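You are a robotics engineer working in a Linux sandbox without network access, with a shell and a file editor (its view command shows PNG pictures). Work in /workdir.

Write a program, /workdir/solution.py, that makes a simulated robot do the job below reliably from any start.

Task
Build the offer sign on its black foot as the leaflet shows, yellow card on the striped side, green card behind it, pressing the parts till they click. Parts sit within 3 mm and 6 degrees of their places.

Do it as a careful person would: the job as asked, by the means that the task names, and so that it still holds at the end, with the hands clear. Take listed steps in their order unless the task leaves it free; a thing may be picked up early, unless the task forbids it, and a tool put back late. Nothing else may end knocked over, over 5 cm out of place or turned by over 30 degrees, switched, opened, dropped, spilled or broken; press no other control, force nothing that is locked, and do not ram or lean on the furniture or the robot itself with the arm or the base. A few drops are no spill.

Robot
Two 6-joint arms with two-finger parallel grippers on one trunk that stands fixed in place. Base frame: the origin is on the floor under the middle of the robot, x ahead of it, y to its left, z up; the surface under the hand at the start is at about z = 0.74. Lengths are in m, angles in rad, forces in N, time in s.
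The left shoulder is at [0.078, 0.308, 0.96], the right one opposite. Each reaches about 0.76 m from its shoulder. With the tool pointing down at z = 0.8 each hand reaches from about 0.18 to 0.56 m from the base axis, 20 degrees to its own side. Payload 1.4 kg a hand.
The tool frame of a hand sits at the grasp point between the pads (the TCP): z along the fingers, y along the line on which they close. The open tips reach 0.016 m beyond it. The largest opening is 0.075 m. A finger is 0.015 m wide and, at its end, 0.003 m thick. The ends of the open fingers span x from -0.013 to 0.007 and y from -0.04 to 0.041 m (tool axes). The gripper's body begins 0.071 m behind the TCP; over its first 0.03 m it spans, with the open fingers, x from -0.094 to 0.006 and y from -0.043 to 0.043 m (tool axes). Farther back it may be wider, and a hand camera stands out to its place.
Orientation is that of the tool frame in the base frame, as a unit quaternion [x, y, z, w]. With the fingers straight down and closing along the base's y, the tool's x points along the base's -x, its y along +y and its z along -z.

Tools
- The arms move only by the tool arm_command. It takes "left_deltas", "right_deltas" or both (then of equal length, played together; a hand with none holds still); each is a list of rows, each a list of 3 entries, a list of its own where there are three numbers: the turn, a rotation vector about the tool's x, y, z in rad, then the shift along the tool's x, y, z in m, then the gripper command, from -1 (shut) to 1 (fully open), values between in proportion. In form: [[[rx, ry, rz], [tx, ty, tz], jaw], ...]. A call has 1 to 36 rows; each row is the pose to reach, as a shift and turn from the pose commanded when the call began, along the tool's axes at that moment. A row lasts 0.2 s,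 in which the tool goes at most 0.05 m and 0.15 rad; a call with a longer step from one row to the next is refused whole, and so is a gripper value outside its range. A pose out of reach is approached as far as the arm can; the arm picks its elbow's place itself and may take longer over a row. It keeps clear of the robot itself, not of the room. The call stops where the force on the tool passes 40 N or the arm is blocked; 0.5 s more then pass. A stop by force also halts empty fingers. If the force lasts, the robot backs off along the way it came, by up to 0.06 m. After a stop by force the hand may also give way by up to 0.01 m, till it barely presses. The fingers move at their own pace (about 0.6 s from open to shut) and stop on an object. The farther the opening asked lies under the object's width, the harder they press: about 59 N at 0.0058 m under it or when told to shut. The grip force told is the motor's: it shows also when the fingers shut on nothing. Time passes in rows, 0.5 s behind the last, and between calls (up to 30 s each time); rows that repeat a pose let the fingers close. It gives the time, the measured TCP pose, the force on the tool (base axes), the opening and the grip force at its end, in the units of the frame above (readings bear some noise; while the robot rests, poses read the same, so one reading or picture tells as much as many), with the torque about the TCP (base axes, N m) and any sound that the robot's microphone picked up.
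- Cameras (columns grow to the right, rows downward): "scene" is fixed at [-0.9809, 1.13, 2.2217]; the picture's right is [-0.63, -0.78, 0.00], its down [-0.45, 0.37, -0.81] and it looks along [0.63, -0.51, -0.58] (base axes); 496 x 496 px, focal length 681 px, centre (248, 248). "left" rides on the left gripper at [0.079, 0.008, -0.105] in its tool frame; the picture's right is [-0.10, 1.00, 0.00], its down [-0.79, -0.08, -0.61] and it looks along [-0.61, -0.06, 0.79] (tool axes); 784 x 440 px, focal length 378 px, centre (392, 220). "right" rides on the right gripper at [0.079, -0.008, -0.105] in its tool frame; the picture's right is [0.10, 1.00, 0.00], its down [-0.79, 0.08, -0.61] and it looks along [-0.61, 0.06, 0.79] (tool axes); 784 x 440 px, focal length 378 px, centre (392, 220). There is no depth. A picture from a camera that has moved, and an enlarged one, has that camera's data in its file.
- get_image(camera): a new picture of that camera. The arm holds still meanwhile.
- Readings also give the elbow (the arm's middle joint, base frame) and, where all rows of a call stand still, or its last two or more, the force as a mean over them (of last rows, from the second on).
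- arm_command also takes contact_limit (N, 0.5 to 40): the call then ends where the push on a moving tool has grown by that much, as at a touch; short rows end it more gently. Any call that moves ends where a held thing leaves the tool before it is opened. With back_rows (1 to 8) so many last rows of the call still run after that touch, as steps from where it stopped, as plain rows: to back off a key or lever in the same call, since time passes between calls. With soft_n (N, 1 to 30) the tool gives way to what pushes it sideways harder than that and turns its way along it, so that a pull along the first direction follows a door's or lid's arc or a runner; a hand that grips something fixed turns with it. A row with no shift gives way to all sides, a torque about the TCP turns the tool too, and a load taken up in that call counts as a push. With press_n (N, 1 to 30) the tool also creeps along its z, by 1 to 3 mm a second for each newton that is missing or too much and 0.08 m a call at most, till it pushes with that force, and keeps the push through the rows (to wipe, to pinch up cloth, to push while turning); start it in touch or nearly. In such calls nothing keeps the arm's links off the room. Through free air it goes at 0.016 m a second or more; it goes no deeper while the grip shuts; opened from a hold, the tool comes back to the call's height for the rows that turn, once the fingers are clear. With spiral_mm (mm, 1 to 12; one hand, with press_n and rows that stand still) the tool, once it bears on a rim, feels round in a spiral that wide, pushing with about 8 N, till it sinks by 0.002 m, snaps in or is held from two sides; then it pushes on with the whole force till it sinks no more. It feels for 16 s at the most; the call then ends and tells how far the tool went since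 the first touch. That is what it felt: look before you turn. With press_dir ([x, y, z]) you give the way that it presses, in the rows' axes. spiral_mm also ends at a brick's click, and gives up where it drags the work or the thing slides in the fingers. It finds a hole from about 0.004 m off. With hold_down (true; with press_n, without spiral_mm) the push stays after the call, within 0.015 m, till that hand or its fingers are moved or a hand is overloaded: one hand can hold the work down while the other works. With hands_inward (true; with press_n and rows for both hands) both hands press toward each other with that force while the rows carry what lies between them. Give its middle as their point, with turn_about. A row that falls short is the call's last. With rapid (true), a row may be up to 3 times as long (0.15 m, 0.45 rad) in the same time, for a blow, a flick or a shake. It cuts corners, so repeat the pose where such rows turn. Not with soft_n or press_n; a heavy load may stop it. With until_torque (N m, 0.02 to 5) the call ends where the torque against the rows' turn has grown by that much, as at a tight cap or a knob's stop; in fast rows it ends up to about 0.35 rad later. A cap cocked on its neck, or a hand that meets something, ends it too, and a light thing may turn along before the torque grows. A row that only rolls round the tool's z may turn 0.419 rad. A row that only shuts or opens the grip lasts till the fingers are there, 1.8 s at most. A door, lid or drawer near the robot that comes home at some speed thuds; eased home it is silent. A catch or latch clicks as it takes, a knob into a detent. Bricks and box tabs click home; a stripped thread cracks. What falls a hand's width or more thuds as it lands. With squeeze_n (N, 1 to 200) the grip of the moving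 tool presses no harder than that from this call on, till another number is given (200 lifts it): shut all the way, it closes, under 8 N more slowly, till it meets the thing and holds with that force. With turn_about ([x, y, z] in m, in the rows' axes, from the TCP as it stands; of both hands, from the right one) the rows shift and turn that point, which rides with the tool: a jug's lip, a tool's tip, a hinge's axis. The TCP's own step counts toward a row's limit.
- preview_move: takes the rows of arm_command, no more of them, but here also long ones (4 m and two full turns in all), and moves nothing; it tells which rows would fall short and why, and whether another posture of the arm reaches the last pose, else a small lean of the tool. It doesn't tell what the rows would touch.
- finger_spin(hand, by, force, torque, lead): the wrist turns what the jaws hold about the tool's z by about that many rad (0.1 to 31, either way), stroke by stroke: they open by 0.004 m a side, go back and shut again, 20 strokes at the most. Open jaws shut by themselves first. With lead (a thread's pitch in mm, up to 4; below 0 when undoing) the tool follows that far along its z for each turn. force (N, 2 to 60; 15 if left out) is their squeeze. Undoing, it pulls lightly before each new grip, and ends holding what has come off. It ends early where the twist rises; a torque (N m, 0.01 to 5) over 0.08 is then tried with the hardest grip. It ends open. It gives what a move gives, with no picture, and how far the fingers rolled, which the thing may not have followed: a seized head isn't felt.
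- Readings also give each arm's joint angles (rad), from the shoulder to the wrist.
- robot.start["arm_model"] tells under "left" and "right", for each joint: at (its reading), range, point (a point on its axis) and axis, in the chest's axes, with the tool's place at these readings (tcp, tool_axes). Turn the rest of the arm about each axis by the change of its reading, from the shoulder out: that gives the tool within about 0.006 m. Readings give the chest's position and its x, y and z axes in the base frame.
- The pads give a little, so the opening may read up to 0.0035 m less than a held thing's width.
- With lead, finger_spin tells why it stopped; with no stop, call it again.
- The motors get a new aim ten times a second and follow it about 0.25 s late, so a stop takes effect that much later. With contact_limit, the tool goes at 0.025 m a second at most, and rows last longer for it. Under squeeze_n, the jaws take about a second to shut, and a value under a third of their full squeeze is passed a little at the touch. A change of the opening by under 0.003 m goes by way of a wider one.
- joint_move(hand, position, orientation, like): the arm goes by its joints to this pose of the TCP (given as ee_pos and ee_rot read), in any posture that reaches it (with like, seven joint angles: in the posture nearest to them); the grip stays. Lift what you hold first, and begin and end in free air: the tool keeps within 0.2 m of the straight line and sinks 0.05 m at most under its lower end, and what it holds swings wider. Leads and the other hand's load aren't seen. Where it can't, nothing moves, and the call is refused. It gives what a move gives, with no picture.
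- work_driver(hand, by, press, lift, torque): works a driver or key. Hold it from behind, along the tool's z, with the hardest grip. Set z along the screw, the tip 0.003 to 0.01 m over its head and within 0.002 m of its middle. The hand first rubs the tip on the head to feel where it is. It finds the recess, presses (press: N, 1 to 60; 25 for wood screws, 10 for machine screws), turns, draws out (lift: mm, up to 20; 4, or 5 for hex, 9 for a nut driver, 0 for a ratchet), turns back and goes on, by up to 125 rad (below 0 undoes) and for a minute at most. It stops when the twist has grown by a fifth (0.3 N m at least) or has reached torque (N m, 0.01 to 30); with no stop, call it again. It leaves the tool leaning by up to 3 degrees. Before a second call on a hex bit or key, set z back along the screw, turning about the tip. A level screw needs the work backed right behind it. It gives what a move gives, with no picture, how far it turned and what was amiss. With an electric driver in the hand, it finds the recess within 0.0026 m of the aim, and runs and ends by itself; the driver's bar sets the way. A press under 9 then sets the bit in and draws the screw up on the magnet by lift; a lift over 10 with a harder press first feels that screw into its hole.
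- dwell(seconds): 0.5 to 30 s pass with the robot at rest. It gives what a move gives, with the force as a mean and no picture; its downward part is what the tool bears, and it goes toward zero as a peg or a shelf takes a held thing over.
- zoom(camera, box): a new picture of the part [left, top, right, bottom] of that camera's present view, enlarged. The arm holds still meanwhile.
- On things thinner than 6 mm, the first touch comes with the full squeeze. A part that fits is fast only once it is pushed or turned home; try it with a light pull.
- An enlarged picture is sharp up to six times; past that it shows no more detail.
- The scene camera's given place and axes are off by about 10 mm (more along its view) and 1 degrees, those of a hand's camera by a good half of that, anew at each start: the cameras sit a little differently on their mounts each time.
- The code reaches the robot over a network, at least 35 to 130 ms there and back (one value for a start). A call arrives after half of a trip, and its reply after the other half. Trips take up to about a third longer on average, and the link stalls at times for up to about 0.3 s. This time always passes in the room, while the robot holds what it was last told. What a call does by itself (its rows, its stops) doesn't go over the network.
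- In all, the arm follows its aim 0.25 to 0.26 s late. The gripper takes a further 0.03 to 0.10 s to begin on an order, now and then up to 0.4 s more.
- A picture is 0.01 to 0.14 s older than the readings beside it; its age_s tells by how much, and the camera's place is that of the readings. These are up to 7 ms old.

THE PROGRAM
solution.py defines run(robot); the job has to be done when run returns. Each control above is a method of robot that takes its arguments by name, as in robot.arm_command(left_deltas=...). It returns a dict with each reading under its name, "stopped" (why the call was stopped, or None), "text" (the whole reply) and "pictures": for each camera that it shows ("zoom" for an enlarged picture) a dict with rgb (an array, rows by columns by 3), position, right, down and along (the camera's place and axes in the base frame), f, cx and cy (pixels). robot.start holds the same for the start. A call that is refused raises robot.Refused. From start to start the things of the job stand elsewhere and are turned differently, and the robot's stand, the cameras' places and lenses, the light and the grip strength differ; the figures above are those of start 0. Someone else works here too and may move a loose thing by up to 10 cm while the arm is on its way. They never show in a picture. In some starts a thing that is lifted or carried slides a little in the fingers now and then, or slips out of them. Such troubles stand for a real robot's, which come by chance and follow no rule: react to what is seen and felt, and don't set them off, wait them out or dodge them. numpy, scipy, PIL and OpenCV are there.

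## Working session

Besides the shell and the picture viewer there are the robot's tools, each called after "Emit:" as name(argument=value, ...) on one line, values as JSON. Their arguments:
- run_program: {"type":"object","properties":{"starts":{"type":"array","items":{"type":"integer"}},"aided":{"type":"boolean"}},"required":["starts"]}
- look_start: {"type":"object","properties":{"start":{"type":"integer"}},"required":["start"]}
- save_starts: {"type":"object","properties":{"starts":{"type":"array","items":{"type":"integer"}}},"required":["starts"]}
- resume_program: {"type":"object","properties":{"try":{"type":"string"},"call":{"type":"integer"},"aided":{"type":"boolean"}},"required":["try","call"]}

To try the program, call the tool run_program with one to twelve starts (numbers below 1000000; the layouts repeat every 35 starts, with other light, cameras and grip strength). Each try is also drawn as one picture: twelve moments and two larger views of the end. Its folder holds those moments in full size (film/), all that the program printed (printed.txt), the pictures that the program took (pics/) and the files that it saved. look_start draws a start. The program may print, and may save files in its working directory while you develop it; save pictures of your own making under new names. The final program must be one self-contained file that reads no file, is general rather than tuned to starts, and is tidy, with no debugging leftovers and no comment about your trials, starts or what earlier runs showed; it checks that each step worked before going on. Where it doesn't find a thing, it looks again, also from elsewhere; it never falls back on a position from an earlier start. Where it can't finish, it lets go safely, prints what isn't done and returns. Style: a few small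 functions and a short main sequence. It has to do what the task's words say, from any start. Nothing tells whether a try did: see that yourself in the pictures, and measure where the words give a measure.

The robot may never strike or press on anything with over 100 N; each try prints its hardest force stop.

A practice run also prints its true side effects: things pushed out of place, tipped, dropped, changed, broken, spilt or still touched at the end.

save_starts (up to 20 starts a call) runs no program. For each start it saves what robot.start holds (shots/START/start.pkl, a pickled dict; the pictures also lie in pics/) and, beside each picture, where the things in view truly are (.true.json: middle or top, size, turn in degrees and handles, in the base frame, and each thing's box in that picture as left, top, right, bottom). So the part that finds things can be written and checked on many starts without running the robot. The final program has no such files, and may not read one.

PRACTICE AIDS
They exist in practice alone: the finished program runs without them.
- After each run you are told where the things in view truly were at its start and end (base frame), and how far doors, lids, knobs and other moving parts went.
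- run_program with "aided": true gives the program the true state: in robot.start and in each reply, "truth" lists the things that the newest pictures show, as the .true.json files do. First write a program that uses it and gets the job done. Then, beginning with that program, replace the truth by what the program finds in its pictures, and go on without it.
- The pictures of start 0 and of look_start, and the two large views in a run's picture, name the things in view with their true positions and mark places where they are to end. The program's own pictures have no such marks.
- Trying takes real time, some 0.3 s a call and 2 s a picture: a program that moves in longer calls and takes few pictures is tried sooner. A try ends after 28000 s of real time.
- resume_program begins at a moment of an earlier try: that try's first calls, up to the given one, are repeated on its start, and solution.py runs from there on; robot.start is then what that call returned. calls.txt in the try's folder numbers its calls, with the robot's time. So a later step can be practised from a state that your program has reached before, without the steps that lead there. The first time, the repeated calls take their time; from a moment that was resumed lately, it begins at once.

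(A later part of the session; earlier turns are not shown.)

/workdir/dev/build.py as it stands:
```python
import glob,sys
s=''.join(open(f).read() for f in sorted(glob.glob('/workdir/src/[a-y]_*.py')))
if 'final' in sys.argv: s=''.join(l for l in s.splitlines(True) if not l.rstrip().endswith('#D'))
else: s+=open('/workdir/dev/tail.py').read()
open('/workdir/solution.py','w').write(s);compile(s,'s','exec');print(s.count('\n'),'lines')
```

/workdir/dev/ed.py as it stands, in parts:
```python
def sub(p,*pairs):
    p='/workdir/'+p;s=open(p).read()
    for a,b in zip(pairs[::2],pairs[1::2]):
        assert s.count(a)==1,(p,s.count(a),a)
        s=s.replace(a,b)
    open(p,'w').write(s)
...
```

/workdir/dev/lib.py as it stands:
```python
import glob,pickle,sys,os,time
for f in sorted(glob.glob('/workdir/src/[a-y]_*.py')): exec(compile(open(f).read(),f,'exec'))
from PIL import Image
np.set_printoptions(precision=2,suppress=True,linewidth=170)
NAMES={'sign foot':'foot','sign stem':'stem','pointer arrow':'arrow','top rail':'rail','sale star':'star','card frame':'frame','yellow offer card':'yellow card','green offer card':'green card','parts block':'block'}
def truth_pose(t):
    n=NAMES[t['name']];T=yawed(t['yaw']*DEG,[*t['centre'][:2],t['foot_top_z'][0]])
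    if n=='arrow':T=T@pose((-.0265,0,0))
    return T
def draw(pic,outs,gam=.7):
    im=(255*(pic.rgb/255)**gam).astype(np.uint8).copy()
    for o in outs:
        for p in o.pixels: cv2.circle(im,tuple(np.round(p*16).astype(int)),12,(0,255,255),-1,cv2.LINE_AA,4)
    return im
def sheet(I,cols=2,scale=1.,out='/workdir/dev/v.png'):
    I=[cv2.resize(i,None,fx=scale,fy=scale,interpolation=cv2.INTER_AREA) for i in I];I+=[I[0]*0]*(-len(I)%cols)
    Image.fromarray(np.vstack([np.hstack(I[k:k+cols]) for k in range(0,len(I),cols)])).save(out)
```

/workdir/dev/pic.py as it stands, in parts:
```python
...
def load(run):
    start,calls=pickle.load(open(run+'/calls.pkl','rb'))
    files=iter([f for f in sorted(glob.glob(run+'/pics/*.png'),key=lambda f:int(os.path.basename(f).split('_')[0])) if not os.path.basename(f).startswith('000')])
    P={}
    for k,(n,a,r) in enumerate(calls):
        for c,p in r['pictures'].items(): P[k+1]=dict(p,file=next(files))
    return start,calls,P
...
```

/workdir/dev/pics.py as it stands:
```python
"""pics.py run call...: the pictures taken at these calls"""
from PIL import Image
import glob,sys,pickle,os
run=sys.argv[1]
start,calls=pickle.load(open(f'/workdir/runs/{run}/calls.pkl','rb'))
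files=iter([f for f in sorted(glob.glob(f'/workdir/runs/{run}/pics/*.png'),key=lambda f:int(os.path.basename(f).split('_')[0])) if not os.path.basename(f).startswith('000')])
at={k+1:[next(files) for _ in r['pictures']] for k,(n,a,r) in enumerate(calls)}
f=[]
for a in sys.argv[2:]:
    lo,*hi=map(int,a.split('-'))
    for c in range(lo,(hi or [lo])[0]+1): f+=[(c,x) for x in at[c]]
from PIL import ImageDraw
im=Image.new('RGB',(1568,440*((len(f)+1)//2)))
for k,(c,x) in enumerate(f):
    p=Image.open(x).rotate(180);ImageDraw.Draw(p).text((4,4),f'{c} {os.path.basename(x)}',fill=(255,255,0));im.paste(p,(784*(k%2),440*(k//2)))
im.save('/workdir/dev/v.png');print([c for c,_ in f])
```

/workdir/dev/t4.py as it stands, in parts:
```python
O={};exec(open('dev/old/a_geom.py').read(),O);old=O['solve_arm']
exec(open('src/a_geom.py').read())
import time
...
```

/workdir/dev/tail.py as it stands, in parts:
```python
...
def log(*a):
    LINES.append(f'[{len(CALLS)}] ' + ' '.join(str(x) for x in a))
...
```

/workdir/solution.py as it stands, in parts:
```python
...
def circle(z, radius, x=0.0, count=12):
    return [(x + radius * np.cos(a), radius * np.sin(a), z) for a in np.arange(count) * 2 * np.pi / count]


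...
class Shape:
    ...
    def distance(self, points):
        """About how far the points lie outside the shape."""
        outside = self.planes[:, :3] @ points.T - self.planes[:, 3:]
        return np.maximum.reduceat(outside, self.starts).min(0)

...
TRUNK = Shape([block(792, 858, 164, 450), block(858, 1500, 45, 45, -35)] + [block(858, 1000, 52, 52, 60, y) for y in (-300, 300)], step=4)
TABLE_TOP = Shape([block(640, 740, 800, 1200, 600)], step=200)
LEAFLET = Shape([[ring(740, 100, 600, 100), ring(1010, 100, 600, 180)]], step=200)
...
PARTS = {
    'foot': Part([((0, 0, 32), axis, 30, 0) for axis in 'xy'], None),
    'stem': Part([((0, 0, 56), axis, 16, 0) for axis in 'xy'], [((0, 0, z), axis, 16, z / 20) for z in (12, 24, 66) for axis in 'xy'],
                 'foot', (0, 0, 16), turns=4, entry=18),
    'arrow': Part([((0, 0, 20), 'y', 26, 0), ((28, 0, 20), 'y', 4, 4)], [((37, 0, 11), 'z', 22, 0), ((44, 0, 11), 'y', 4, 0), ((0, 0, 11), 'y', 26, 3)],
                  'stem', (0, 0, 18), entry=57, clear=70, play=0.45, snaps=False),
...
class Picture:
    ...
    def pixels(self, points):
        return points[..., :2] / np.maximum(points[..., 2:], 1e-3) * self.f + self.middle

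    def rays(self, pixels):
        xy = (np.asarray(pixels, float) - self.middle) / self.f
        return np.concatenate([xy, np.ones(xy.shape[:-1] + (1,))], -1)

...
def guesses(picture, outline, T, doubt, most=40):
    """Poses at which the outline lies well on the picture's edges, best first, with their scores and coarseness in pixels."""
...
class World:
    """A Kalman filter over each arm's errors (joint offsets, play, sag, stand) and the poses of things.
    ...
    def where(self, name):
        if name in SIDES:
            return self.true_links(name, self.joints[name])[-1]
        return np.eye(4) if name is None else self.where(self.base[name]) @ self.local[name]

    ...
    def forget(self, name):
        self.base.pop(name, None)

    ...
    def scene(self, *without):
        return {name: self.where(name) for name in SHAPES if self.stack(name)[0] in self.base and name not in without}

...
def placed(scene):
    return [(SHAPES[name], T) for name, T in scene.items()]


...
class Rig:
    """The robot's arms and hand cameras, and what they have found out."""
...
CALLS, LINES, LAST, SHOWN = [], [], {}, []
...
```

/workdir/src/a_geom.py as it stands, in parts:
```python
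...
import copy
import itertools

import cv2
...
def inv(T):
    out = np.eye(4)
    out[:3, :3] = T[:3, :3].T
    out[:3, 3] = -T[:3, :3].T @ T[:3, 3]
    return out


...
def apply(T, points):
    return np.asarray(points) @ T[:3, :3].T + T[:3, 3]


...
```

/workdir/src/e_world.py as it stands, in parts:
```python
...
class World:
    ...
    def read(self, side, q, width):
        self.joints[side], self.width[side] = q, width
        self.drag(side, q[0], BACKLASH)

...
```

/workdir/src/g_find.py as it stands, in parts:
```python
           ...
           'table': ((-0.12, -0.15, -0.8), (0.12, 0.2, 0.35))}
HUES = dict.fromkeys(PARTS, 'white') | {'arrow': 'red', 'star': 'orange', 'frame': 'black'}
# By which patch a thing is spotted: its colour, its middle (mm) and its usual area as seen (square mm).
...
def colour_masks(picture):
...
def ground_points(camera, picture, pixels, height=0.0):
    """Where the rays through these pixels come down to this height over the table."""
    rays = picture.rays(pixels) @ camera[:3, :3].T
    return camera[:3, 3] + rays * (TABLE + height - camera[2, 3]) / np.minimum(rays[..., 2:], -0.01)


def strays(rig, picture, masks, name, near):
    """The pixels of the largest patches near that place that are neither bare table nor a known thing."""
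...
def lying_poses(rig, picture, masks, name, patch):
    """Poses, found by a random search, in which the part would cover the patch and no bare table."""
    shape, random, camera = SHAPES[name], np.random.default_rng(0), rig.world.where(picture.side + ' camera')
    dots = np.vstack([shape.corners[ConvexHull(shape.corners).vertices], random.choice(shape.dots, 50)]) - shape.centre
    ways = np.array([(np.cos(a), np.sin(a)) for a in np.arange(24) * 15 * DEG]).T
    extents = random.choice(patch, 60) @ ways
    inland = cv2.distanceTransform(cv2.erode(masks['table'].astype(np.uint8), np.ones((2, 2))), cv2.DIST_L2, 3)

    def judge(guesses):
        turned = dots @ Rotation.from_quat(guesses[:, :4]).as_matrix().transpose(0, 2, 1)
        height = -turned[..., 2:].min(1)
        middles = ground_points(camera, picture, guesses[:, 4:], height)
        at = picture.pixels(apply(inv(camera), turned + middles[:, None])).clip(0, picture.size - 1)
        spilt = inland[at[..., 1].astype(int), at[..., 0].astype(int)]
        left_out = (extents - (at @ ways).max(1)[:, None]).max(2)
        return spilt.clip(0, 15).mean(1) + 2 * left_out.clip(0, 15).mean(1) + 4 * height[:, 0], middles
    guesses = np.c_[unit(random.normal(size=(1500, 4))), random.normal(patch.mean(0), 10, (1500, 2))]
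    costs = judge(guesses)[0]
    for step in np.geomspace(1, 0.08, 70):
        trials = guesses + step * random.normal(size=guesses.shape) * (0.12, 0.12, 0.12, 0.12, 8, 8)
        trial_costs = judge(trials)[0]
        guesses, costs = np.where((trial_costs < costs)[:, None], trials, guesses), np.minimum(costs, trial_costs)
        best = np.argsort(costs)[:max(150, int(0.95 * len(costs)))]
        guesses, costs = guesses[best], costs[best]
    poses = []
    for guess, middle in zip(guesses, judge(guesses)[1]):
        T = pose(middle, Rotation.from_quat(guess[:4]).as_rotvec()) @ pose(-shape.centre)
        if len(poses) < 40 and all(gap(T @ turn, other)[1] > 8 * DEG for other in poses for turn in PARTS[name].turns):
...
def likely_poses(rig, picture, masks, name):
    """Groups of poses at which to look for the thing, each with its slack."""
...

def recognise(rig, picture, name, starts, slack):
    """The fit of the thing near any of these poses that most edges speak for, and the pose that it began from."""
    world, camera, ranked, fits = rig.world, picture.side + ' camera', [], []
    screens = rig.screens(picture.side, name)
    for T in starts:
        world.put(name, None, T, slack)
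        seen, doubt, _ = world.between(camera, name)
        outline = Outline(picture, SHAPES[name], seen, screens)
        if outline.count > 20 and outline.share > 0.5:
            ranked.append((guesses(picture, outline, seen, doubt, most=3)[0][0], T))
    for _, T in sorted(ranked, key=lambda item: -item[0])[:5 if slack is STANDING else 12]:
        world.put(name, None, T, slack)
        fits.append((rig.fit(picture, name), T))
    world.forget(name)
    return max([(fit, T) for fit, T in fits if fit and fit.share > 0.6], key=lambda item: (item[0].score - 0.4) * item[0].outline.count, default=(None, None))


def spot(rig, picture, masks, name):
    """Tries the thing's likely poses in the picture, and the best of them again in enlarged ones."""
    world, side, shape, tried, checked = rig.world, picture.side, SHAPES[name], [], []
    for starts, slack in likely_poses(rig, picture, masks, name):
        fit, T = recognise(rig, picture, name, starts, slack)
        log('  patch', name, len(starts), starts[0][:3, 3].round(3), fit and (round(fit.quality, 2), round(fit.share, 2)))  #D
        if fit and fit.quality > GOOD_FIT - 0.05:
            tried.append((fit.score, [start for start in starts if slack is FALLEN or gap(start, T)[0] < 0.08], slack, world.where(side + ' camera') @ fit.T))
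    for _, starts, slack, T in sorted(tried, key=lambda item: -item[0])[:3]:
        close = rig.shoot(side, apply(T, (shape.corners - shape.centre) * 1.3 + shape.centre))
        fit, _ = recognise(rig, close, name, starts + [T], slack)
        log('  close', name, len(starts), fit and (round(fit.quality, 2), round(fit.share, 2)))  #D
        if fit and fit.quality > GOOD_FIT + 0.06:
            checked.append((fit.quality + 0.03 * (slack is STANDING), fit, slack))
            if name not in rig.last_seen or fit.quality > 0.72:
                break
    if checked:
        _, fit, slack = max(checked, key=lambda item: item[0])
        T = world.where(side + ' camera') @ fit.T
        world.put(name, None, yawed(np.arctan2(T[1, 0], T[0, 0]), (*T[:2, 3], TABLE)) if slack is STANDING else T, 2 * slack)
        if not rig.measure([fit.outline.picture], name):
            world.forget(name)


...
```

View /workdir/dev/v.png

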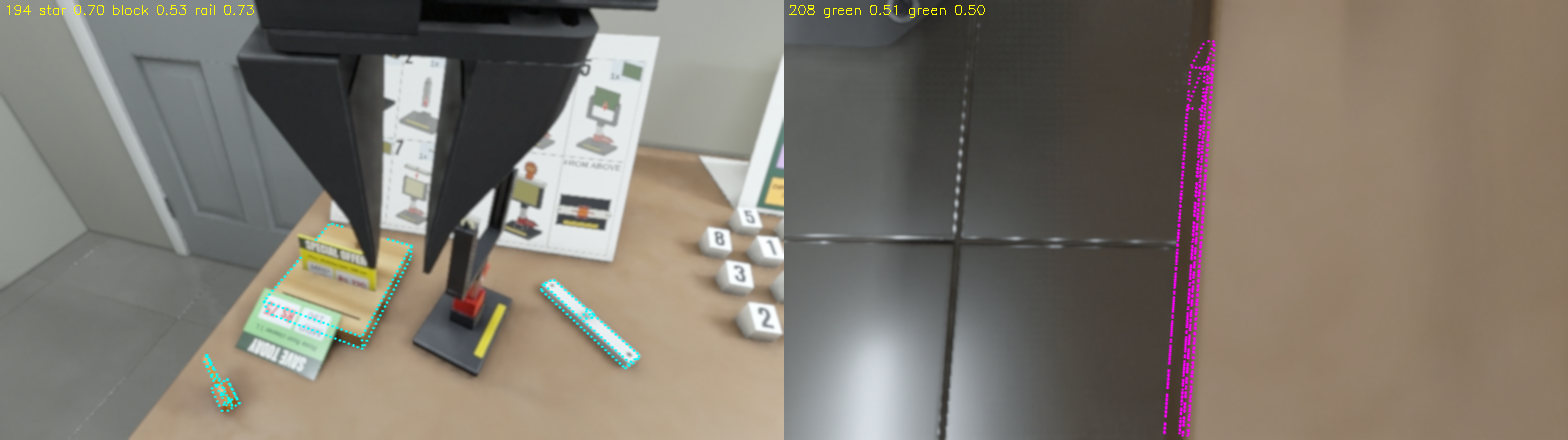

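```bash
cd /workdir && python3 - <<'E'
import pickle,glob,re
s,c=pickle.load(open('runs/042_start4/calls.pkl','rb'))
for k in range(230,250):
    n,a,r=c[k];print(k+1,n,r['left_gripper_width'],r['right_gripper_width'],r['right_grasp_force'])
# widths while holding cards vs empty
import numpy as np
for d in sorted(glob.glob('runs/037*')+glob.glob('runs/042*')):
    L=open(d+'/log.txt').read();s,c=pickle.load(open(d+'/calls.pkl','rb'))
    out=[]
    for m in re.finditer(r'\[(\d+)\] gripped (\w+) card ([\d.e-]+)',L):
        k=int(m[1]);side=min(('left','right'),key=lambda s:c[k-1][2][s+'_gripper_width'])
        w=[r[side+'_gripper_width'] for n,a,r in c[k-1:k+9]];out.append((round(np.mean(w)*1e3,2),round(np.std(w)*1e3,2)))
    for m in re.finditer(r'\[(\d+)\] TROUBLE .* dropped',L):
        k=int(m[1]);side=min(('left','right'),key=lambda s:c[k-1][2][s+'_gripper_width'])
        out.append(('E',c[k-1][2][side+'_gripper_width']*1e3))
    print(d,out)
E
python3 dev/pics.py 042_start4 246-253
```

```text
[246, 248, 252, 253]Traceback (most recent call last):
  File "<stdin>", line 4, in <module>
KeyError: 'left_gripper_width'
```

View /workdir/dev/v.png

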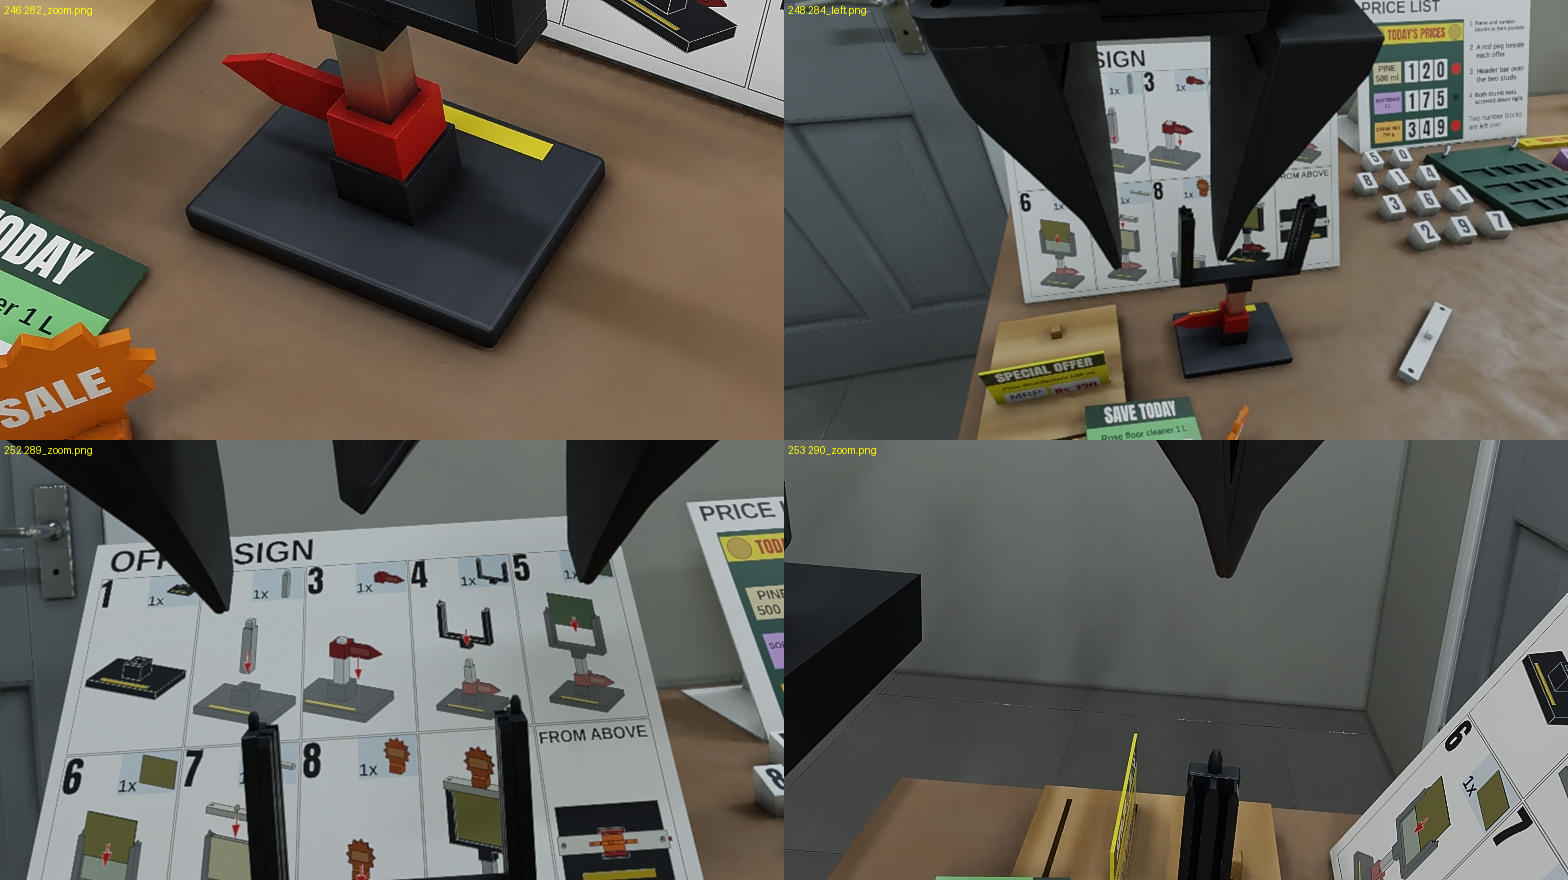

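```bash
cd /workdir && python3 - <<'E'
import pickle,glob,re
s,c=pickle.load(open('runs/042_start4/calls.pkl','rb'))
for k in range(230,256):
    n,a,r=c[k]
    if n=='arm_command':print(k+1,n,r['left_gripper_width'],r['right_gripper_width'],r['right_grasp_force'])
import numpy as np
for d in sorted(glob.glob('runs/037*')+glob.glob('runs/042*')):
    L=open(d+'/log.txt').read();s,c=pickle.load(open(d+'/calls.pkl','rb'))
    out=[]
    for m in re.finditer(r'\[(\d+)\] gripped (\w+) card ([\d.e-]+)',L):
        k=int(m[1]);side=min(('left','right'),key=lambda s:c[k-1][2][s+'_gripper_width'])
        w=[r[side+'_gripper_width'] for n,a,r in c[k-1:k+12] if n=='arm_command'];out.append((round(float(np.mean(w))*1e3,2),round(float(np.std(w))*1e3,2)))
    for m in re.finditer(r'\[(\d+)\] TROUBLE .* dropped',L):
        k=int(m[1]);side=min(('left','right'),key=lambda s:c[k-1][2][s+'_gripper_width'])
        out.append(('E',c[k-1][2][side+'_gripper_width']*1e3))
    print(d,out)
E
grep -l "left the tool" runs/*/log.txt | while read f; do echo $f; grep -n "left the tool" $f | head -2 | cut -c1-420; done
```

```text
232 arm_command 0.0331 0.0244 0.1
233 arm_command 0.0331 0.0244 0.0
234 arm_command 0.0331 0.0244 0.1
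235 arm_command 0.0331 0.0244 0.1
237 arm_command 0.0331 0.0008 57.2
238 arm_command 0.0331 0.0008 57.0
241 arm_command 0.0331 0.0008 56.8
242 arm_command 0.0331 0.0362 0.0
243 arm_command 0.0331 0.0003 43.7
244 arm_command 0.0331 0.0003 43.9
247 arm_command 0.0331 0.0003 44.0
249 arm_command 0.0331 0.0003 44.0
250 arm_command 0.0747 0.0003 43.5
251 arm_command 0.0747 0.0003 44.2
254 arm_command 0.0747 0.0003 43.6
255 arm_command 0.0747 0.0003 43.7
runs/037_start17 [(1.0, 0.0), (0.4, 0.0)]
runs/037_start18 [(0.7, 0.0), (0.8, 0.0)]
runs/037_start19 [(1.0, 0.0), (0.42, 0.04)]
runs/037_start20 [(0.9, 0.0), (1.0, 0.0)]
runs/037_start21 [(1.0, 0.0), (0.7, 0.0)]
runs/037_start22 [(1.0, 0.0), (0.6, 0.0)]
runs/037_start25 [(1.0, 0.0), (1.17, 0.07)]
runs/037_start27 [(0.4, 0.0), (0.6, 0.0)]
runs/037_start28 [(1.0, 0.0), (1.2, 0.0)]
runs/037_start29 []
runs/042_start0 [(1.1, 0.0), (0.8, 0.0), ('E', 0.0), ('E', 0.1), ('E', 0.0), ('E', 0.0)]
runs/042_start1 [(0.8, 0.0), (0.9, 0.0)]
runs/042_start2 [(9.97, 12.52), (0.9, 0.0), (9.57, 12.51), (0.8, 0.0), ('E', 0.0), ('E', 0.1), ('E', 0.0), ('E', 0.0)]
runs/042_start3 [(9.99, 12.44), (1.1, 0.0), (5.43, 7.68), ('E', 0.0), ('E', 0.0)]
runs/042_start30 [(0.8, 0.0), (0.7, 0.0), ('E', 0.1)]
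runs/042_start4 [(4.98, 11.8), ('E', 0.0), ('E', 0.0), ('E', 0.3)]
runs/027_start10/log.txt
372:[258] TEXT stopped in row 14 (right hand): the held thing left the tool; the commanded pose is now the measured one ['heard: thud', 'stopped in row 14 (right hand): the held thing left the tool; the commanded pose is now the measured one']
373:[258] TROUBLE rail the right arm was stopped: stopped in row 14 (right hand): the held thing left the tool; the commanded pose is now the measured one
runs/027_start11/log.txt
104:[61] TEXT stopped in row 10 (right hand): the held thing left the tool; the commanded pose is now the measured one ['stopped in row 10 (right hand): the held thing left the tool; the commanded pose is now the measured one']
105:[61] TROUBLE stem the right arm was stopped: stopped in row 10 (right hand): the held thing left the tool; the commanded pose is now the measured one
runs/027_start16/log.txt
87:[32] TEXT stopped in row 23 (left hand): the held thing left the tool; the commanded pose is now the measured one ['stopped in row 23 (left hand): the held thing left the tool; the commanded pose is now the measured one']
88:[32] TROUBLE foot the left arm was stopped: stopped in row 23 (left hand): the held thing left the tool; the commanded pose is now the measured one
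runs/037_start27/log.txt
78:[32] TEXT stopped in row 1 (right hand): the held thing left the tool; the commanded pose is now the measured one ['stopped in row 1 (right hand): the held thing left the tool; the commanded pose is now the measured one']
79:[32] TROUBLE foot the right arm was stopped: stopped in row 1 (right hand): the held thing left the tool; the commanded pose is now the measured one
```

```bash
cd /workdir && ls -t dev/*.py dev/*.sh | head -30; cat dev/ed.py; for f in dev/exp5.py dev/falltest.py dev/straytest.py; do [ -f $f ] && echo "--- $f" && cat $f; done; cp -r src dev/old/src_c6
```

```text
dev/pics.py
dev/drop.sh
dev/exp6.py
dev/pinchtest.py
dev/plantest.py
dev/fall.py
dev/exp5.py
dev/last.py
dev/state.py
dev/falltest.py
dev/exp4.py
dev/exp3.py
dev/fric.py
dev/t11.py
dev/armrect.py
dev/armview.py
dev/exp2.py
dev/lg.sh
dev/tail.py
dev/t9.py
dev/t10.py
dev/t8.py
dev/t7.py
dev/pic.py
dev/sum.py
dev/exp1.py
dev/ed.py
dev/mk.sh
dev/replay.py
dev/build.py
def sub(p,*pairs):
    p='/workdir/'+p;s=open(p).read()
    for a,b in zip(pairs[::2],pairs[1::2]):
        assert s.count(a)==1,(p,s.count(a),a)
        s=s.replace(a,b)
    open(p,'w').write(s)
def cut(p,a,b,new):
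    p='/workdir/'+p;s=open(p).read();i=s.index(a);j=s.index(b,i) if b else len(s)
    open(p,'w').write(s[:i]+new+s[j:])
--- dev/exp5.py
def go(rig):
    world = rig.world; name = 'rail'
    P = PARTS['rail']; N = Part([((x, 0, 19), 'y', 18, 0) for x in (-42, 42)]); P.grips, P.widths, P.costs = N.grips, N.widths, N.costs
    close_on(rig, best_grasp(rig, name, 0.03)); side = world.carrier(name)
    rig.catches = 2
    press(rig, name); print(rig.catches)
    q = world.joints[side]
    for f in (2, 3, 4):
        rig.drive(side, [rig.pushing(side, q, f, world.where(name)[:3, 3])], 0.003, hold=2)
        print('pull', f, (offset(world,name)/spread(1,1,1,1,1,1)).round(2), LAST[side + '_mean force'], rig.catches)
        if offset(world,name)[2] > 0.002: break
    press(rig, name); print(rig.catches)
    let_go(rig, name, 'frame', PARTS[name].seat, SEATED); print(rig.catches)
--- dev/falltest.py
exec(open('dev/lib.py').read())
from scipy.spatial import ConvexHull
log=show=lambda *a:None
if 'strays' not in globals():
    exec(open('dev/fall.py').read())
    COLOURS['black']=((-0.6,-0.7,-9),(-0.05,-0.1,-0.55))
    HUES={'stem':'white','rail':'white','green card':'white','yellow card':'white','arrow':'red','star':'orange','frame':'black'}
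I=[]
for s,k,name in [(0,0,'stem'),(0,1,'frame'),(0,0,'star'),(0,1,'green card'),(8,0,'arrow'),(8,1,'yellow card'),(24,0,'green card'),(24,1,'arrow'),(24,1,'frame'),(24,0,'rail'),(24,1,'green card'),(0,1,'yellow card')]:
    d=pickle.load(open(f'runs/036_start{s}/drops.pkl','rb'))[k];rig=Rig.__new__(Rig);rig.world=World();vars(rig.world).update(d['world']);rig.room=[(TABLE_TOP,np.eye(4)),(TRUNK,np.eye(4))];W=rig.world
    for n in STEPS:W.forget(n)
    p=Picture(d['side'],d['full']);m=colour_masks(p);t=d['truth'][name];c=np.array(t['centre']);t0=time.time();cam=W.where(p.side+' camera')
    P=strays(rig,p,m,name,c)[:1]
    if not P:print(name,'no patch');continue
    rad=SHAPES[name].radius;patch=P[0];patch=patch[norm(ground_points(cam,p,patch,c[2]-TABLE)-c)<rad*1.05]
    if len(patch)<50:print(name,'small');continue
    starts=lying_poses(rig,p,m,name,patch);t1=time.time()
    z=Picture(d['side'],d['zooms'][name]);sl=spread(6,6,8,6,6,6)
    fit,T=recognise(rig,z,name,starts,sl)
    if not fit:print(name,'no fit');continue
    F=cam@fit.T;print(s,k,name,len(starts),f'{t1-t0:.1f}s {time.time()-t1:.1f}s q{fit.quality:.2f} sh{fit.share:.2f} rank',[i for i,x in enumerate(starts) if x is T],'tilt',round(np.arccos(F[2,2])/DEG),t['tilt'],((apply(F,SHAPES[name].centre)-c)/MM).round())
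    I.append(np.ascontiguousarray(draw(z,[fit.outline])[::-1,::-1]))
sheet(I,3,0.65)
```

```bash
cd /workdir && PYTHONPATH=dev:$PYTHONPATH python3 - <<'E'
from ed import *
sub('src/g_find.py',
"HUES = dict.fromkeys(PARTS, 'white') | {'arrow': 'red', 'star': 'orange', 'frame': 'black'}",
"HUES = dict(zip(PARTS, ('black', 'white', 'red', 'black', 'green', 'yellow', 'white', 'orange')))",
'''    """Poses, found by a random search, in which the part would cover the patch and no bare table."""''',
'''    """Poses, found by a random search, in which the part would rest on something and cover the patch but no bare table."""''',
'''    inland = cv2.distanceTransform(cv2.erode(masks['table'].astype(np.uint8), np.ones((2, 2))), cv2.DIST_L2, 3)
''','''    inland = cv2.distanceTransform(cv2.erode(masks['table'].astype(np.uint8), np.ones((2, 2))), cv2.DIST_L2, 3)
    props = placed({thing: T for thing, T in rig.world.scene().items() if thing in ('foot', 'block')})
''',
'''        height = -turned[..., 2:].min(1)
        middles = ground_points(camera, picture, guesses[:, 4:], height)
        at = picture.pixels(apply(inv(camera), turned + middles[:, None])).clip(0, picture.size - 1)
''','''        lift = guesses[:, 6].clip(0, 0.025)
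        height = lift - turned[..., 2].min(1)
        middles = ground_points(camera, picture, guesses[:, 4:6], height[:, None])
        points = turned + middles[:, None]
        afloat = np.min([lift] + [prop.distance(apply(inv(T), points.reshape(-1, 3))).reshape(len(lift), -1).min(1) for prop, T in props], 0)
        at = picture.pixels(apply(inv(camera), points)).clip(0, picture.size - 1)
''',
"+ 4 * height[:, 0], middles","+ 4 * height + 100 * abs(afloat), middles",
"random.normal(patch.mean(0), 10, (1500, 2))]","random.normal(patch.mean(0), 10, (1500, 2)), random.normal(0, 0.015, 1500)]",
"(0.12, 0.12, 0.12, 0.12, 8, 8)","(0.12, 0.12, 0.12, 0.12, 8, 8, 0.005)",
'''def recognise(rig, picture, name, starts, slack):
    """The fit of the thing near any of these poses that most edges speak for, and the pose that it began from."""
''','''def has_hue(wide, masks, name, fit):
    """Whether the wide picture shows the thing's colour along the inside of this fit's outline."""
    outline = fit.outline
    x, y = np.round(wide.pixels(outline.picture.rays(outline.pixels)) - 2 * outline.normals).astype(int).clip(0, wide.size - 1).T
    log('    hue', name, round(fit.quality, 2), round(fit.share, 2), name in HUES and round(masks[HUES[name]][y, x].mean(), 2))  #D
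    return name not in HUES or masks[HUES[name]][y, x].mean() > 0.15


def recognise(rig, picture, name, starts, slack, fitting):
    """The fitting fit of the thing near any of these poses that most edges speak for, and the pose that it began from."""
''',
"    return max([(fit, T) for fit, T in fits if fit and fit.share > 0.6], key","    return max([(fit, T) for fit, T in fits if fit and fit.share > 0.6 and fitting(fit)], key",
'''    for starts, slack in likely_poses(rig, picture, masks, name):
        fit, T = recognise(rig, picture, name, starts, slack)
''','''    fitting = functools.partial(has_hue, picture, masks, name)
    for starts, slack in likely_poses(rig, picture, masks, name):
        fit, T = recognise(rig, picture, name, starts, slack, fitting)
''',
"starts + [T], slack)","starts + [T], slack, fitting)")
sub('src/a_geom.py','import itertools\n','import functools\nimport itertools\n')
E
python3 dev/build.py
cat > dev/spot_off.py <<'E'
"""spot_off.py run call name: replays to the wide picture at that call, then runs the current wide-stage finder on it"""
import sys,os,time
jobs=[a.split(':') for a in sys.argv[1:]];OUT=[]
for run,call,name in jobs:
    cache=f'/tmp/state_{run}_{call}.pkl'
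    import pickle
    if not os.path.exists(cache):
        sys.argv=['x','/workdir/runs/'+run,call];H={};exec(open('/workdir/dev/replay.py').read().split("open('/tmp/replay.txt'")[0],H)
        r=H['G']['RIG'];p=r.views[-1][0]
        pickle.dump(dict(world=vars(r.world),room=[T for _,T in r.room],last=r.last_seen,pic=vars(p)),open(cache,'wb'))
    if 'Rig' not in globals(): KEEP=1;exec(open('/workdir/solution.py').read())
    S=pickle.load(open(cache,'rb'));rig=Rig.__new__(Rig);rig.world=W=World();vars(W).update(S['world']);rig.last_seen=S['last']
    rig.room=list(zip((TABLE_TOP,TRUNK,LEAFLET),S['room']));p=Picture.__new__(Picture);vars(p).update(S['pic']);m=colour_masks(p)
    W.forget(name);t0=time.time();im=(255*(p.rgb/255)**.8).astype(np.uint8).copy();pts=[]
    for patch in strays(rig,p,m,name,rig.last_seen[name][:3,3]): im[patch[:,1],patch[:,0],2]=255;pts.append(patch)
    for starts,slack in likely_poses(rig,p,m,name):
        LINES.clear();fit,T=recognise(rig,p,name,starts,slack,functools.partial(has_hue,p,m,name))
        print(run,call,len(starts),fit and (round(fit.quality,2),round(fit.share,2),(W.where(p.side+' camera')@fit.T)[:3,2:].T.round(3).tolist()),[l.split()[-3:] for l in LINES][:12],round(time.time()-t0,1))
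        if fit:
            pts.append(fit.outline.pixels)
            for q in fit.outline.pixels: cv2.circle(im,tuple(np.round(q*16).astype(int)),10,(255,0,0),-1,cv2.LINE_AA,4)
    c=np.round(np.vstack(pts).mean(0) if pts else (392,220)).astype(int).clip((130,100),(654,340))
    OUT.append(cv2.resize(im[c[1]-100:c[1]+100,c[0]-130:c[0]+130][::-1,::-1],None,fx=2,fy=2,interpolation=cv2.INTER_CUBIC))
OUT+=[OUT[0]*0]*(-len(OUT)%3)
from PIL import Image
Image.fromarray(np.vstack([np.hstack(OUT[k:k+3]) for k in range(0,len(OUT),3)])).save('/workdir/dev/v.png')
E
time python3 dev/spot_off.py "042_start2:249:green card" "042_start2:254:green card" "042_start3:194:green card" "042_start3:199:green card"  "042_start3:212:green card"
```

```text
1739 lines
<function run at 0x7fc35ff268e0> 249 40 None [['0.64', '0.92', '0.0'], ['0.61', '0.96', '0.08'], ['0.57', '0.92', '0.02'], ['0.53', '0.95', '0.06'], ['0.44', '0.99', '0.0'], ['0.45', '1.0', '0.0'], ['0.53', '1.0', '0.0'], ['0.61', '0.87', '0.0'], ['0.62', '0.97', '0.03'], ['0.62', '0.78', '0.0'], ['0.52', '0.98', '0.05'], ['0.51', '1.0', '0.01']] 2.1
<function run at 0x7fc35ff268e0> 249 40 None [['0.41', '0.85', '0.0'], ['0.41', '0.86', '0.0'], ['0.31', '0.86', '0.0'], ['0.53', '0.68', '0.0'], ['0.51', '0.69', '0.0'], ['0.43', '0.73', '0.0'], ['0.3', '0.85', '0.0'], ['0.43', '0.84', '0.0'], ['0.35', '0.75', '0.0'], ['0.51', '0.69', '0.0'], ['0.47', '0.87', '0.0'], ['0.47', '0.88', '0.0']] 2.8
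<function run at 0x7fc35ff268e0> 249 40 None [['0.58', '0.8', '0.0'], ['0.38', '1.0', '0.0'], ['0.48', '1.0', '0.0'], ['0.33', '1.0', '0.0'], ['0.51', '0.9', '0.0'], ['0.38', '0.96', '0.0'], ['0.49', '1.0', '0.0'], ['0.51', '1.0', '0.0'], ['0.54', '0.98', '0.0'], ['0.55', '1.0', '0.0'], ['0.45', '0.85', '0.0'], ['0.49', '1.0', '0.0']] 3.6
<function run at 0x7fc35ff268e0> 249 1 None [['0.63', '0.8', '0.0']] 3.6
042_start2 254 40 None [['0.48', '1.0', '0.01'], ['0.48', '1.0', '0.07'], ['0.53', '0.88', '0.04'], ['0.45', '1.0', '0.02'], ['0.43', '0.92', '0.0'], ['0.39', '0.97', '0.03'], ['0.51', '0.96', '0.07'], ['0.54', '1.0', '0.07'], ['0.4', '1.0', '0.06'], ['0.51', '1.0', '0.08'], ['0.51', '0.94', '0.11'], ['0.4', '1.0', '0.02']] 2.5
042_start2 254 40 None [['0.56', '0.89', '0.02'], ['0.51', '0.91', '0.0'], ['0.51', '0.94', '0.02'], ['0.55', '0.93', '0.03'], ['0.51', '1.0', '0.06'], ['0.47', '0.93', '0.0'], ['0.47', '0.95', '0.0'], ['0.47', '1.0', '0.01'], ['0.5', '0.99', '0.01'], ['0.49', '0.93', '0.02'], ['0.51', '1.0', '0.02'], ['0.53', '0.96', '0.01']] 3.3
042_start2 254 40 None [['0.47', '0.98', '0.0'], ['0.48', '0.91', '0.0'], ['0.47', '0.91', '0.0'], ['0.46', '0.9', '0.0'], ['0.55', '0.94', '0.0'], ['0.48', '0.61', '0.0']] 3.8
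042_start2 254 1 None [] 3.8
042_start2 254 1 None [['0.63', '0.88', '0.04']] 3.8
042_start3 194 40 None [['0.5', '1.0', '0.0'], ['0.49', '1.0', '0.0'], ['0.49', '1.0', '0.0'], ['0.54', '0.99', '0.0'], ['0.49', '1.0', '0.0'], ['0.51', '1.0', '0.0'], ['0.5', '1.0', '0.0'], ['0.54', '1.0', '0.0'], ['0.43', '0.96', '0.0'], ['0.54', '1.0', '0.0'], ['0.41', '1.0', '0.0'], ['0.42', '0.96', '0.0']] 2.2
042_start3 194 23 None [['0.41', '1.0', '0.0'], ['0.41', '1.0', '0.0'], ['0.4', '1.0', '0.0'], ['0.39', '1.0', '0.0'], ['0.39', '1.0', '0.0'], ['0.41', '1.0', '0.0'], ['0.39', '1.0', '0.0'], ['0.39', '1.0', '0.0'], ['0.43', '1.0', '0.0'], ['0.41', '1.0', '0.0'], ['0.39', '1.0', '0.0'], ['0.4', '1.0', '0.0']] 3.1
042_start3 194 1 None [['0.64', '0.66', '0.0']] 3.2
042_start3 199 40 (np.float64(0.61), 1.0, [[-0.919, 0.09, -0.385], [0.427, 0.021, 0.771]]) [['0.61', '1.0', '0.46'], ['0.59', '1.0', '0.46'], ['0.58', '1.0', '0.47'], ['0.56', '1.0', '0.53'], ['0.57', '1.0', '0.4'], ['0.56', '1.0', '0.41'], ['0.6', '1.0', '0.47'], ['0.58', '1.0', '0.5'], ['0.62', '1.0', '0.47'], ['0.57', '0.93', '0.38'], ['0.54', '1.0', '0.39'], ['0.59', '1.0', '0.45']] 2.8
042_start3 199 40 None [['0.47', '0.92', '0.0'], ['0.53', '0.91', '0.0'], ['0.48', '0.93', '0.0'], ['0.47', '0.97', '0.0'], ['0.47', '0.93', '0.0'], ['0.51', '0.73', '0.0']] 3.3
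042_start3 199 1 None [] 3.3
042_start3 199 1 None [['0.58', '0.78', '0.0']] 3.4
042_start3 212 32 None [['0.41', '1.0', '0.0'], ['0.41', '1.0', '0.0'], ['0.38', '1.0', '0.0'], ['0.42', '1.0', '0.0'], ['0.41', '1.0', '0.0'], ['0.4', '1.0', '0.0'], ['0.4', '1.0', '0.0'], ['0.39', '1.0', '0.0'], ['0.41', '1.0', '0.0'], ['0.39', '1.0', '0.0'], ['0.38', '1.0', '0.0'], ['0.34', '0.98', '0.0']] 2.5
042_start3 212 40 None [['0.52', '1.0', '0.0'], ['0.53', '1.0', '0.0'], ['0.46', '1.0', '0.0'], ['0.45', '1.0', '0.0'], ['0.55', '1.0', '0.0'], ['0.51', '1.0', '0.0'], ['0.51', '1.0', '0.0'], ['0.49', '0.81', '0.0'], ['0.5', '1.0', '0.0'], ['0.4', '1.0', '0.0'], ['0.45', '1.0', '0.0'], ['0.45', '0.88', '0.0']] 3.4
042_start3 212 1 None [['0.6', '0.66', '0.0']] 3.4
real	7m16.375s
user	7m29.856s
sys	0m4.055s
```

View /workdir/dev/v.png

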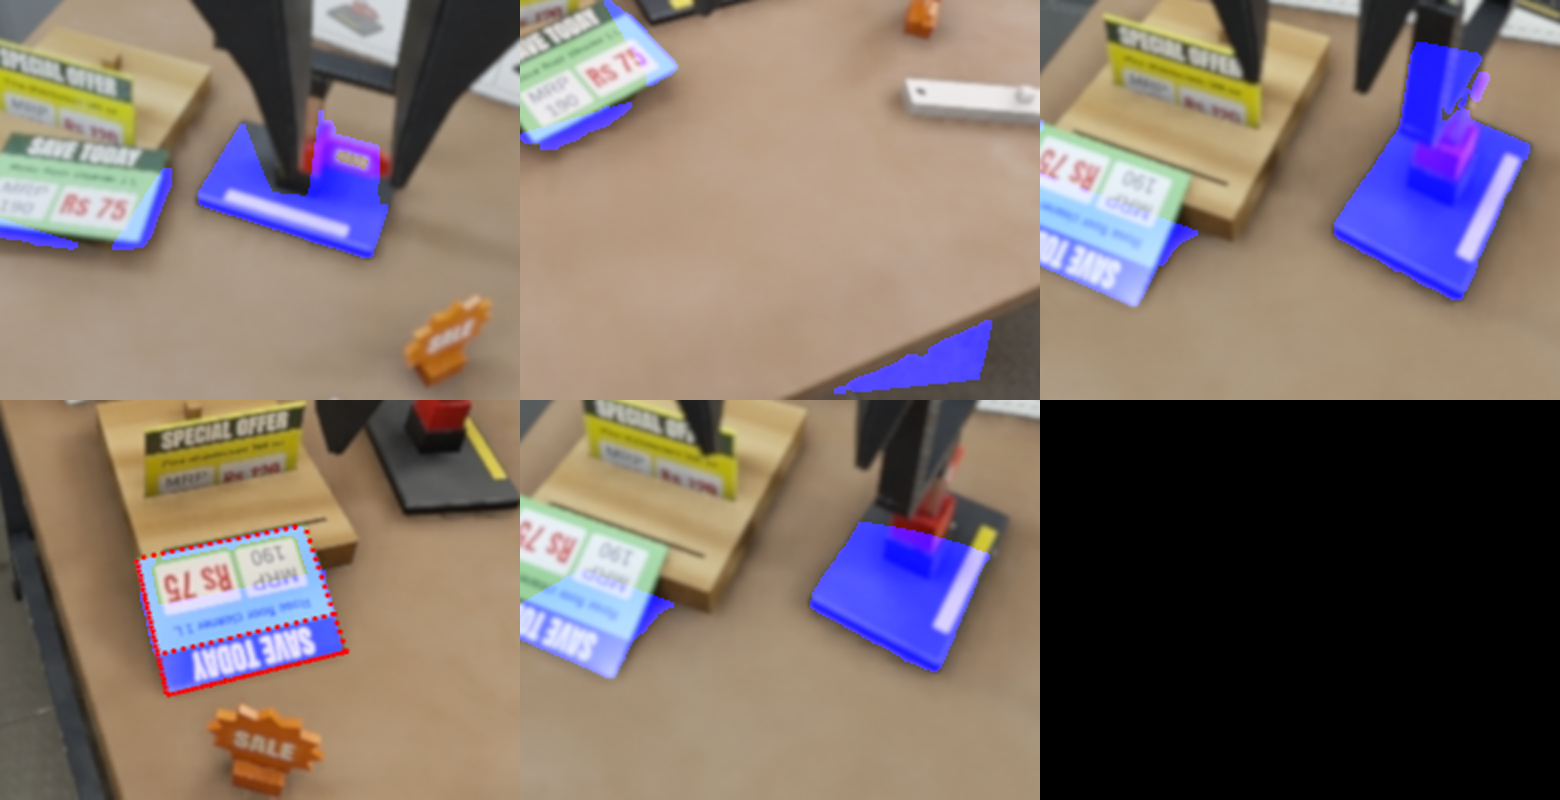

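```bash
cd /workdir && cat > dev/hue_off.py <<'E'
import pickle,glob
KEEP=1;exec(open('/workdir/solution.py').read())
from PIL import Image
def hue_of(rgb):
    level=np.log(rgb+4);hue=np.dstack([level[...,0]-level[...,1],level[...,1]-level[...,2],level[...,1]])
    brown=hue[((hue[...,:2]>(0.06,0.1))&(hue[...,:2]<(0.45,0.6))).all(2)&(hue[...,2]>3.5)]
    w=np.median(brown[brown[:,2]>np.percentile(brown[:,2],75)-0.35],0);return hue-w,w
for f in sorted(glob.glob('/tmp/state_*.pkl')):
    S=pickle.load(open(f,'rb'));h,w=hue_of(S['pic']['rgb'])
    g=h[(h[...,0]<-0.4)&(h[...,2]>-0.1)];y=h[(h[...,1]>0.6)&(h[...,0]<0.1)]
    print(f,w,'green',len(g),np.percentile(g,[10,50,90],axis=0).T.round(2).tolist(),'yellow',len(y),np.percentile(y,[10,50,90],axis=0).T.round(2).tolist())
for s in range(0,35,3):
  for f in glob.glob(f'/workdir/shots/{s}/pics/*right.png')[:1]:
    h,w=hue_of(cv2.GaussianBlur(np.array(Image.open(f).convert('RGB'),np.float32),(0,0),.9))
    g=h[(h[...,0]<-0.5)&(h[...,2]>-0.4)]
    if len(g)>50:print(s,w,'green',len(g),np.percentile(g,[10,50,90],axis=0).T.astype(float).round(2).tolist())
E
python3 dev/hue_off.py | cut -c1-330 | sed 's/\([0-9]\.[0-9][0-9]\)[0-9]*/\1/g'
```

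```text
/tmp/state_042_start2_249.pkl [0.13 0.17 4.89] green 979 [[-0.45, -0.41, -0.4], [0.03, 0.05, 0.07], [0.2, 0.4, 0.45]] yellow 988 [[-0.17, -0.15, -0.12], [0.66, 1.15, 1.85], [0.11, 0.26, 0.37]]
/tmp/state_042_start2_254.pkl [0.18 0.18 4.97] green 1839 [[-0.49, -0.45, -0.41], [-0.12, 0.11, 0.15], [-0.09, 0.31, 0.39]] yellow 1174 [[-0.17, -0.14, -0.04], [0.67, 1.19, 1.85], [-0.14, 0.06, 0.18]]
/tmp/state_042_start3_194.pkl [0.16 0.23 4.88] green 2109 [[-0.54, -0.48, -0.42], [-0.03, 0.05, 0.12], [0.27, 0.45, 0.49]] yellow 1421 [[-0.12, -0.11, -0.09], [0.72, 1.21, 2.01], [-0.06, 0.15, 0.37]]
/tmp/state_042_start3_199.pkl [0.19 0.26 4.90] green 2511 [[-0.57, -0.53, -0.43], [0.1, 0.21, 0.26], [-0.01, 0.32, 0.37]] yellow 1463 [[-0.09, -0.05, 0.01], [0.64, 1.11, 1.77], [-0.37, -0.09, 0.32]]
/tmp/state_042_start3_212.pkl [0.16 0.23 4.87] green 2126 [[-0.54, -0.48, -0.42], [-0.03, 0.05, 0.12], [0.26, 0.45, 0.49]] yellow 1421 [[-0.12, -0.11, -0.09], [0.71, 1.21, 2.02], [-0.08, 0.14, 0.36]]
0 [0.20 0.27 4.71] green 2574 [[-0.61, -0.56, -0.52], [-0.13, -0.06, 0.46], [-0.32, -0.1, 0.13]]
3 [0.16  0.22 4.86 ] green 5063 [[-0.64, -0.55, -0.51], [-0.18, -0.12, -0.06], [-0.32, -0.13, -0.0]]
6 [0.17 0.22 4.64] green 5387 [[-0.75, -0.71, -0.63], [-0.09, -0.06, -0.04], [-0.38, -0.34, -0.3]]
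9 [0.19 0.21 4.66] green 8652 [[-0.7, -0.65, -0.56], [-0.12, -0.08, -0.06], [-0.37, -0.26, -0.19]]
12 [0.19 0.25 4.83] green 3746 [[-0.64, -0.61, -0.52], [-0.06, -0.05, 0.31], [-0.32, -0.22, 0.03]]
15 [0.20 0.29 4.73] green 6094 [[-0.65, -0.59, -0.52], [-0.15, -0.11, -0.08], [-0.35, -0.17, -0.08]]
18 [0.17 0.26 4.75] green 2815 [[-0.65, -0.54, -0.51], [-0.15, -0.13, 0.44], [-0.26, -0.09, 0.08]]
21 [0.24 0.28 4.84] green 6118 [[-0.64, -0.58, -0.53], [-0.11, -0.08, 0.43], [-0.31, -0.19, -0.11]]
24 [0.16 0.19 4.78] green 4406 [[-0.61, -0.54, -0.51], [-0.15, -0.12, 0.38], [-0.35, -0.18, 0.06]]
27 [0.11 0.13 4.98] green 3383 [[-0.63, -0.57, -0.52], [-0.09, -0.06, 0.34], [-0.31, -0.16, 0.17]]
30 [0.20 0.24 4.91] green 2922 [[-0.55, -0.52, -0.51], [-0.11, -0.07, 0.42], [-0.27, -0.13, -0.0]]
33 [0.22 0.29 4.69] green 2111 [[-0.69, -0.64, -0.56], [-0.1, -0.08, -0.06], [-0.35, -0.23, -0.17]]
```

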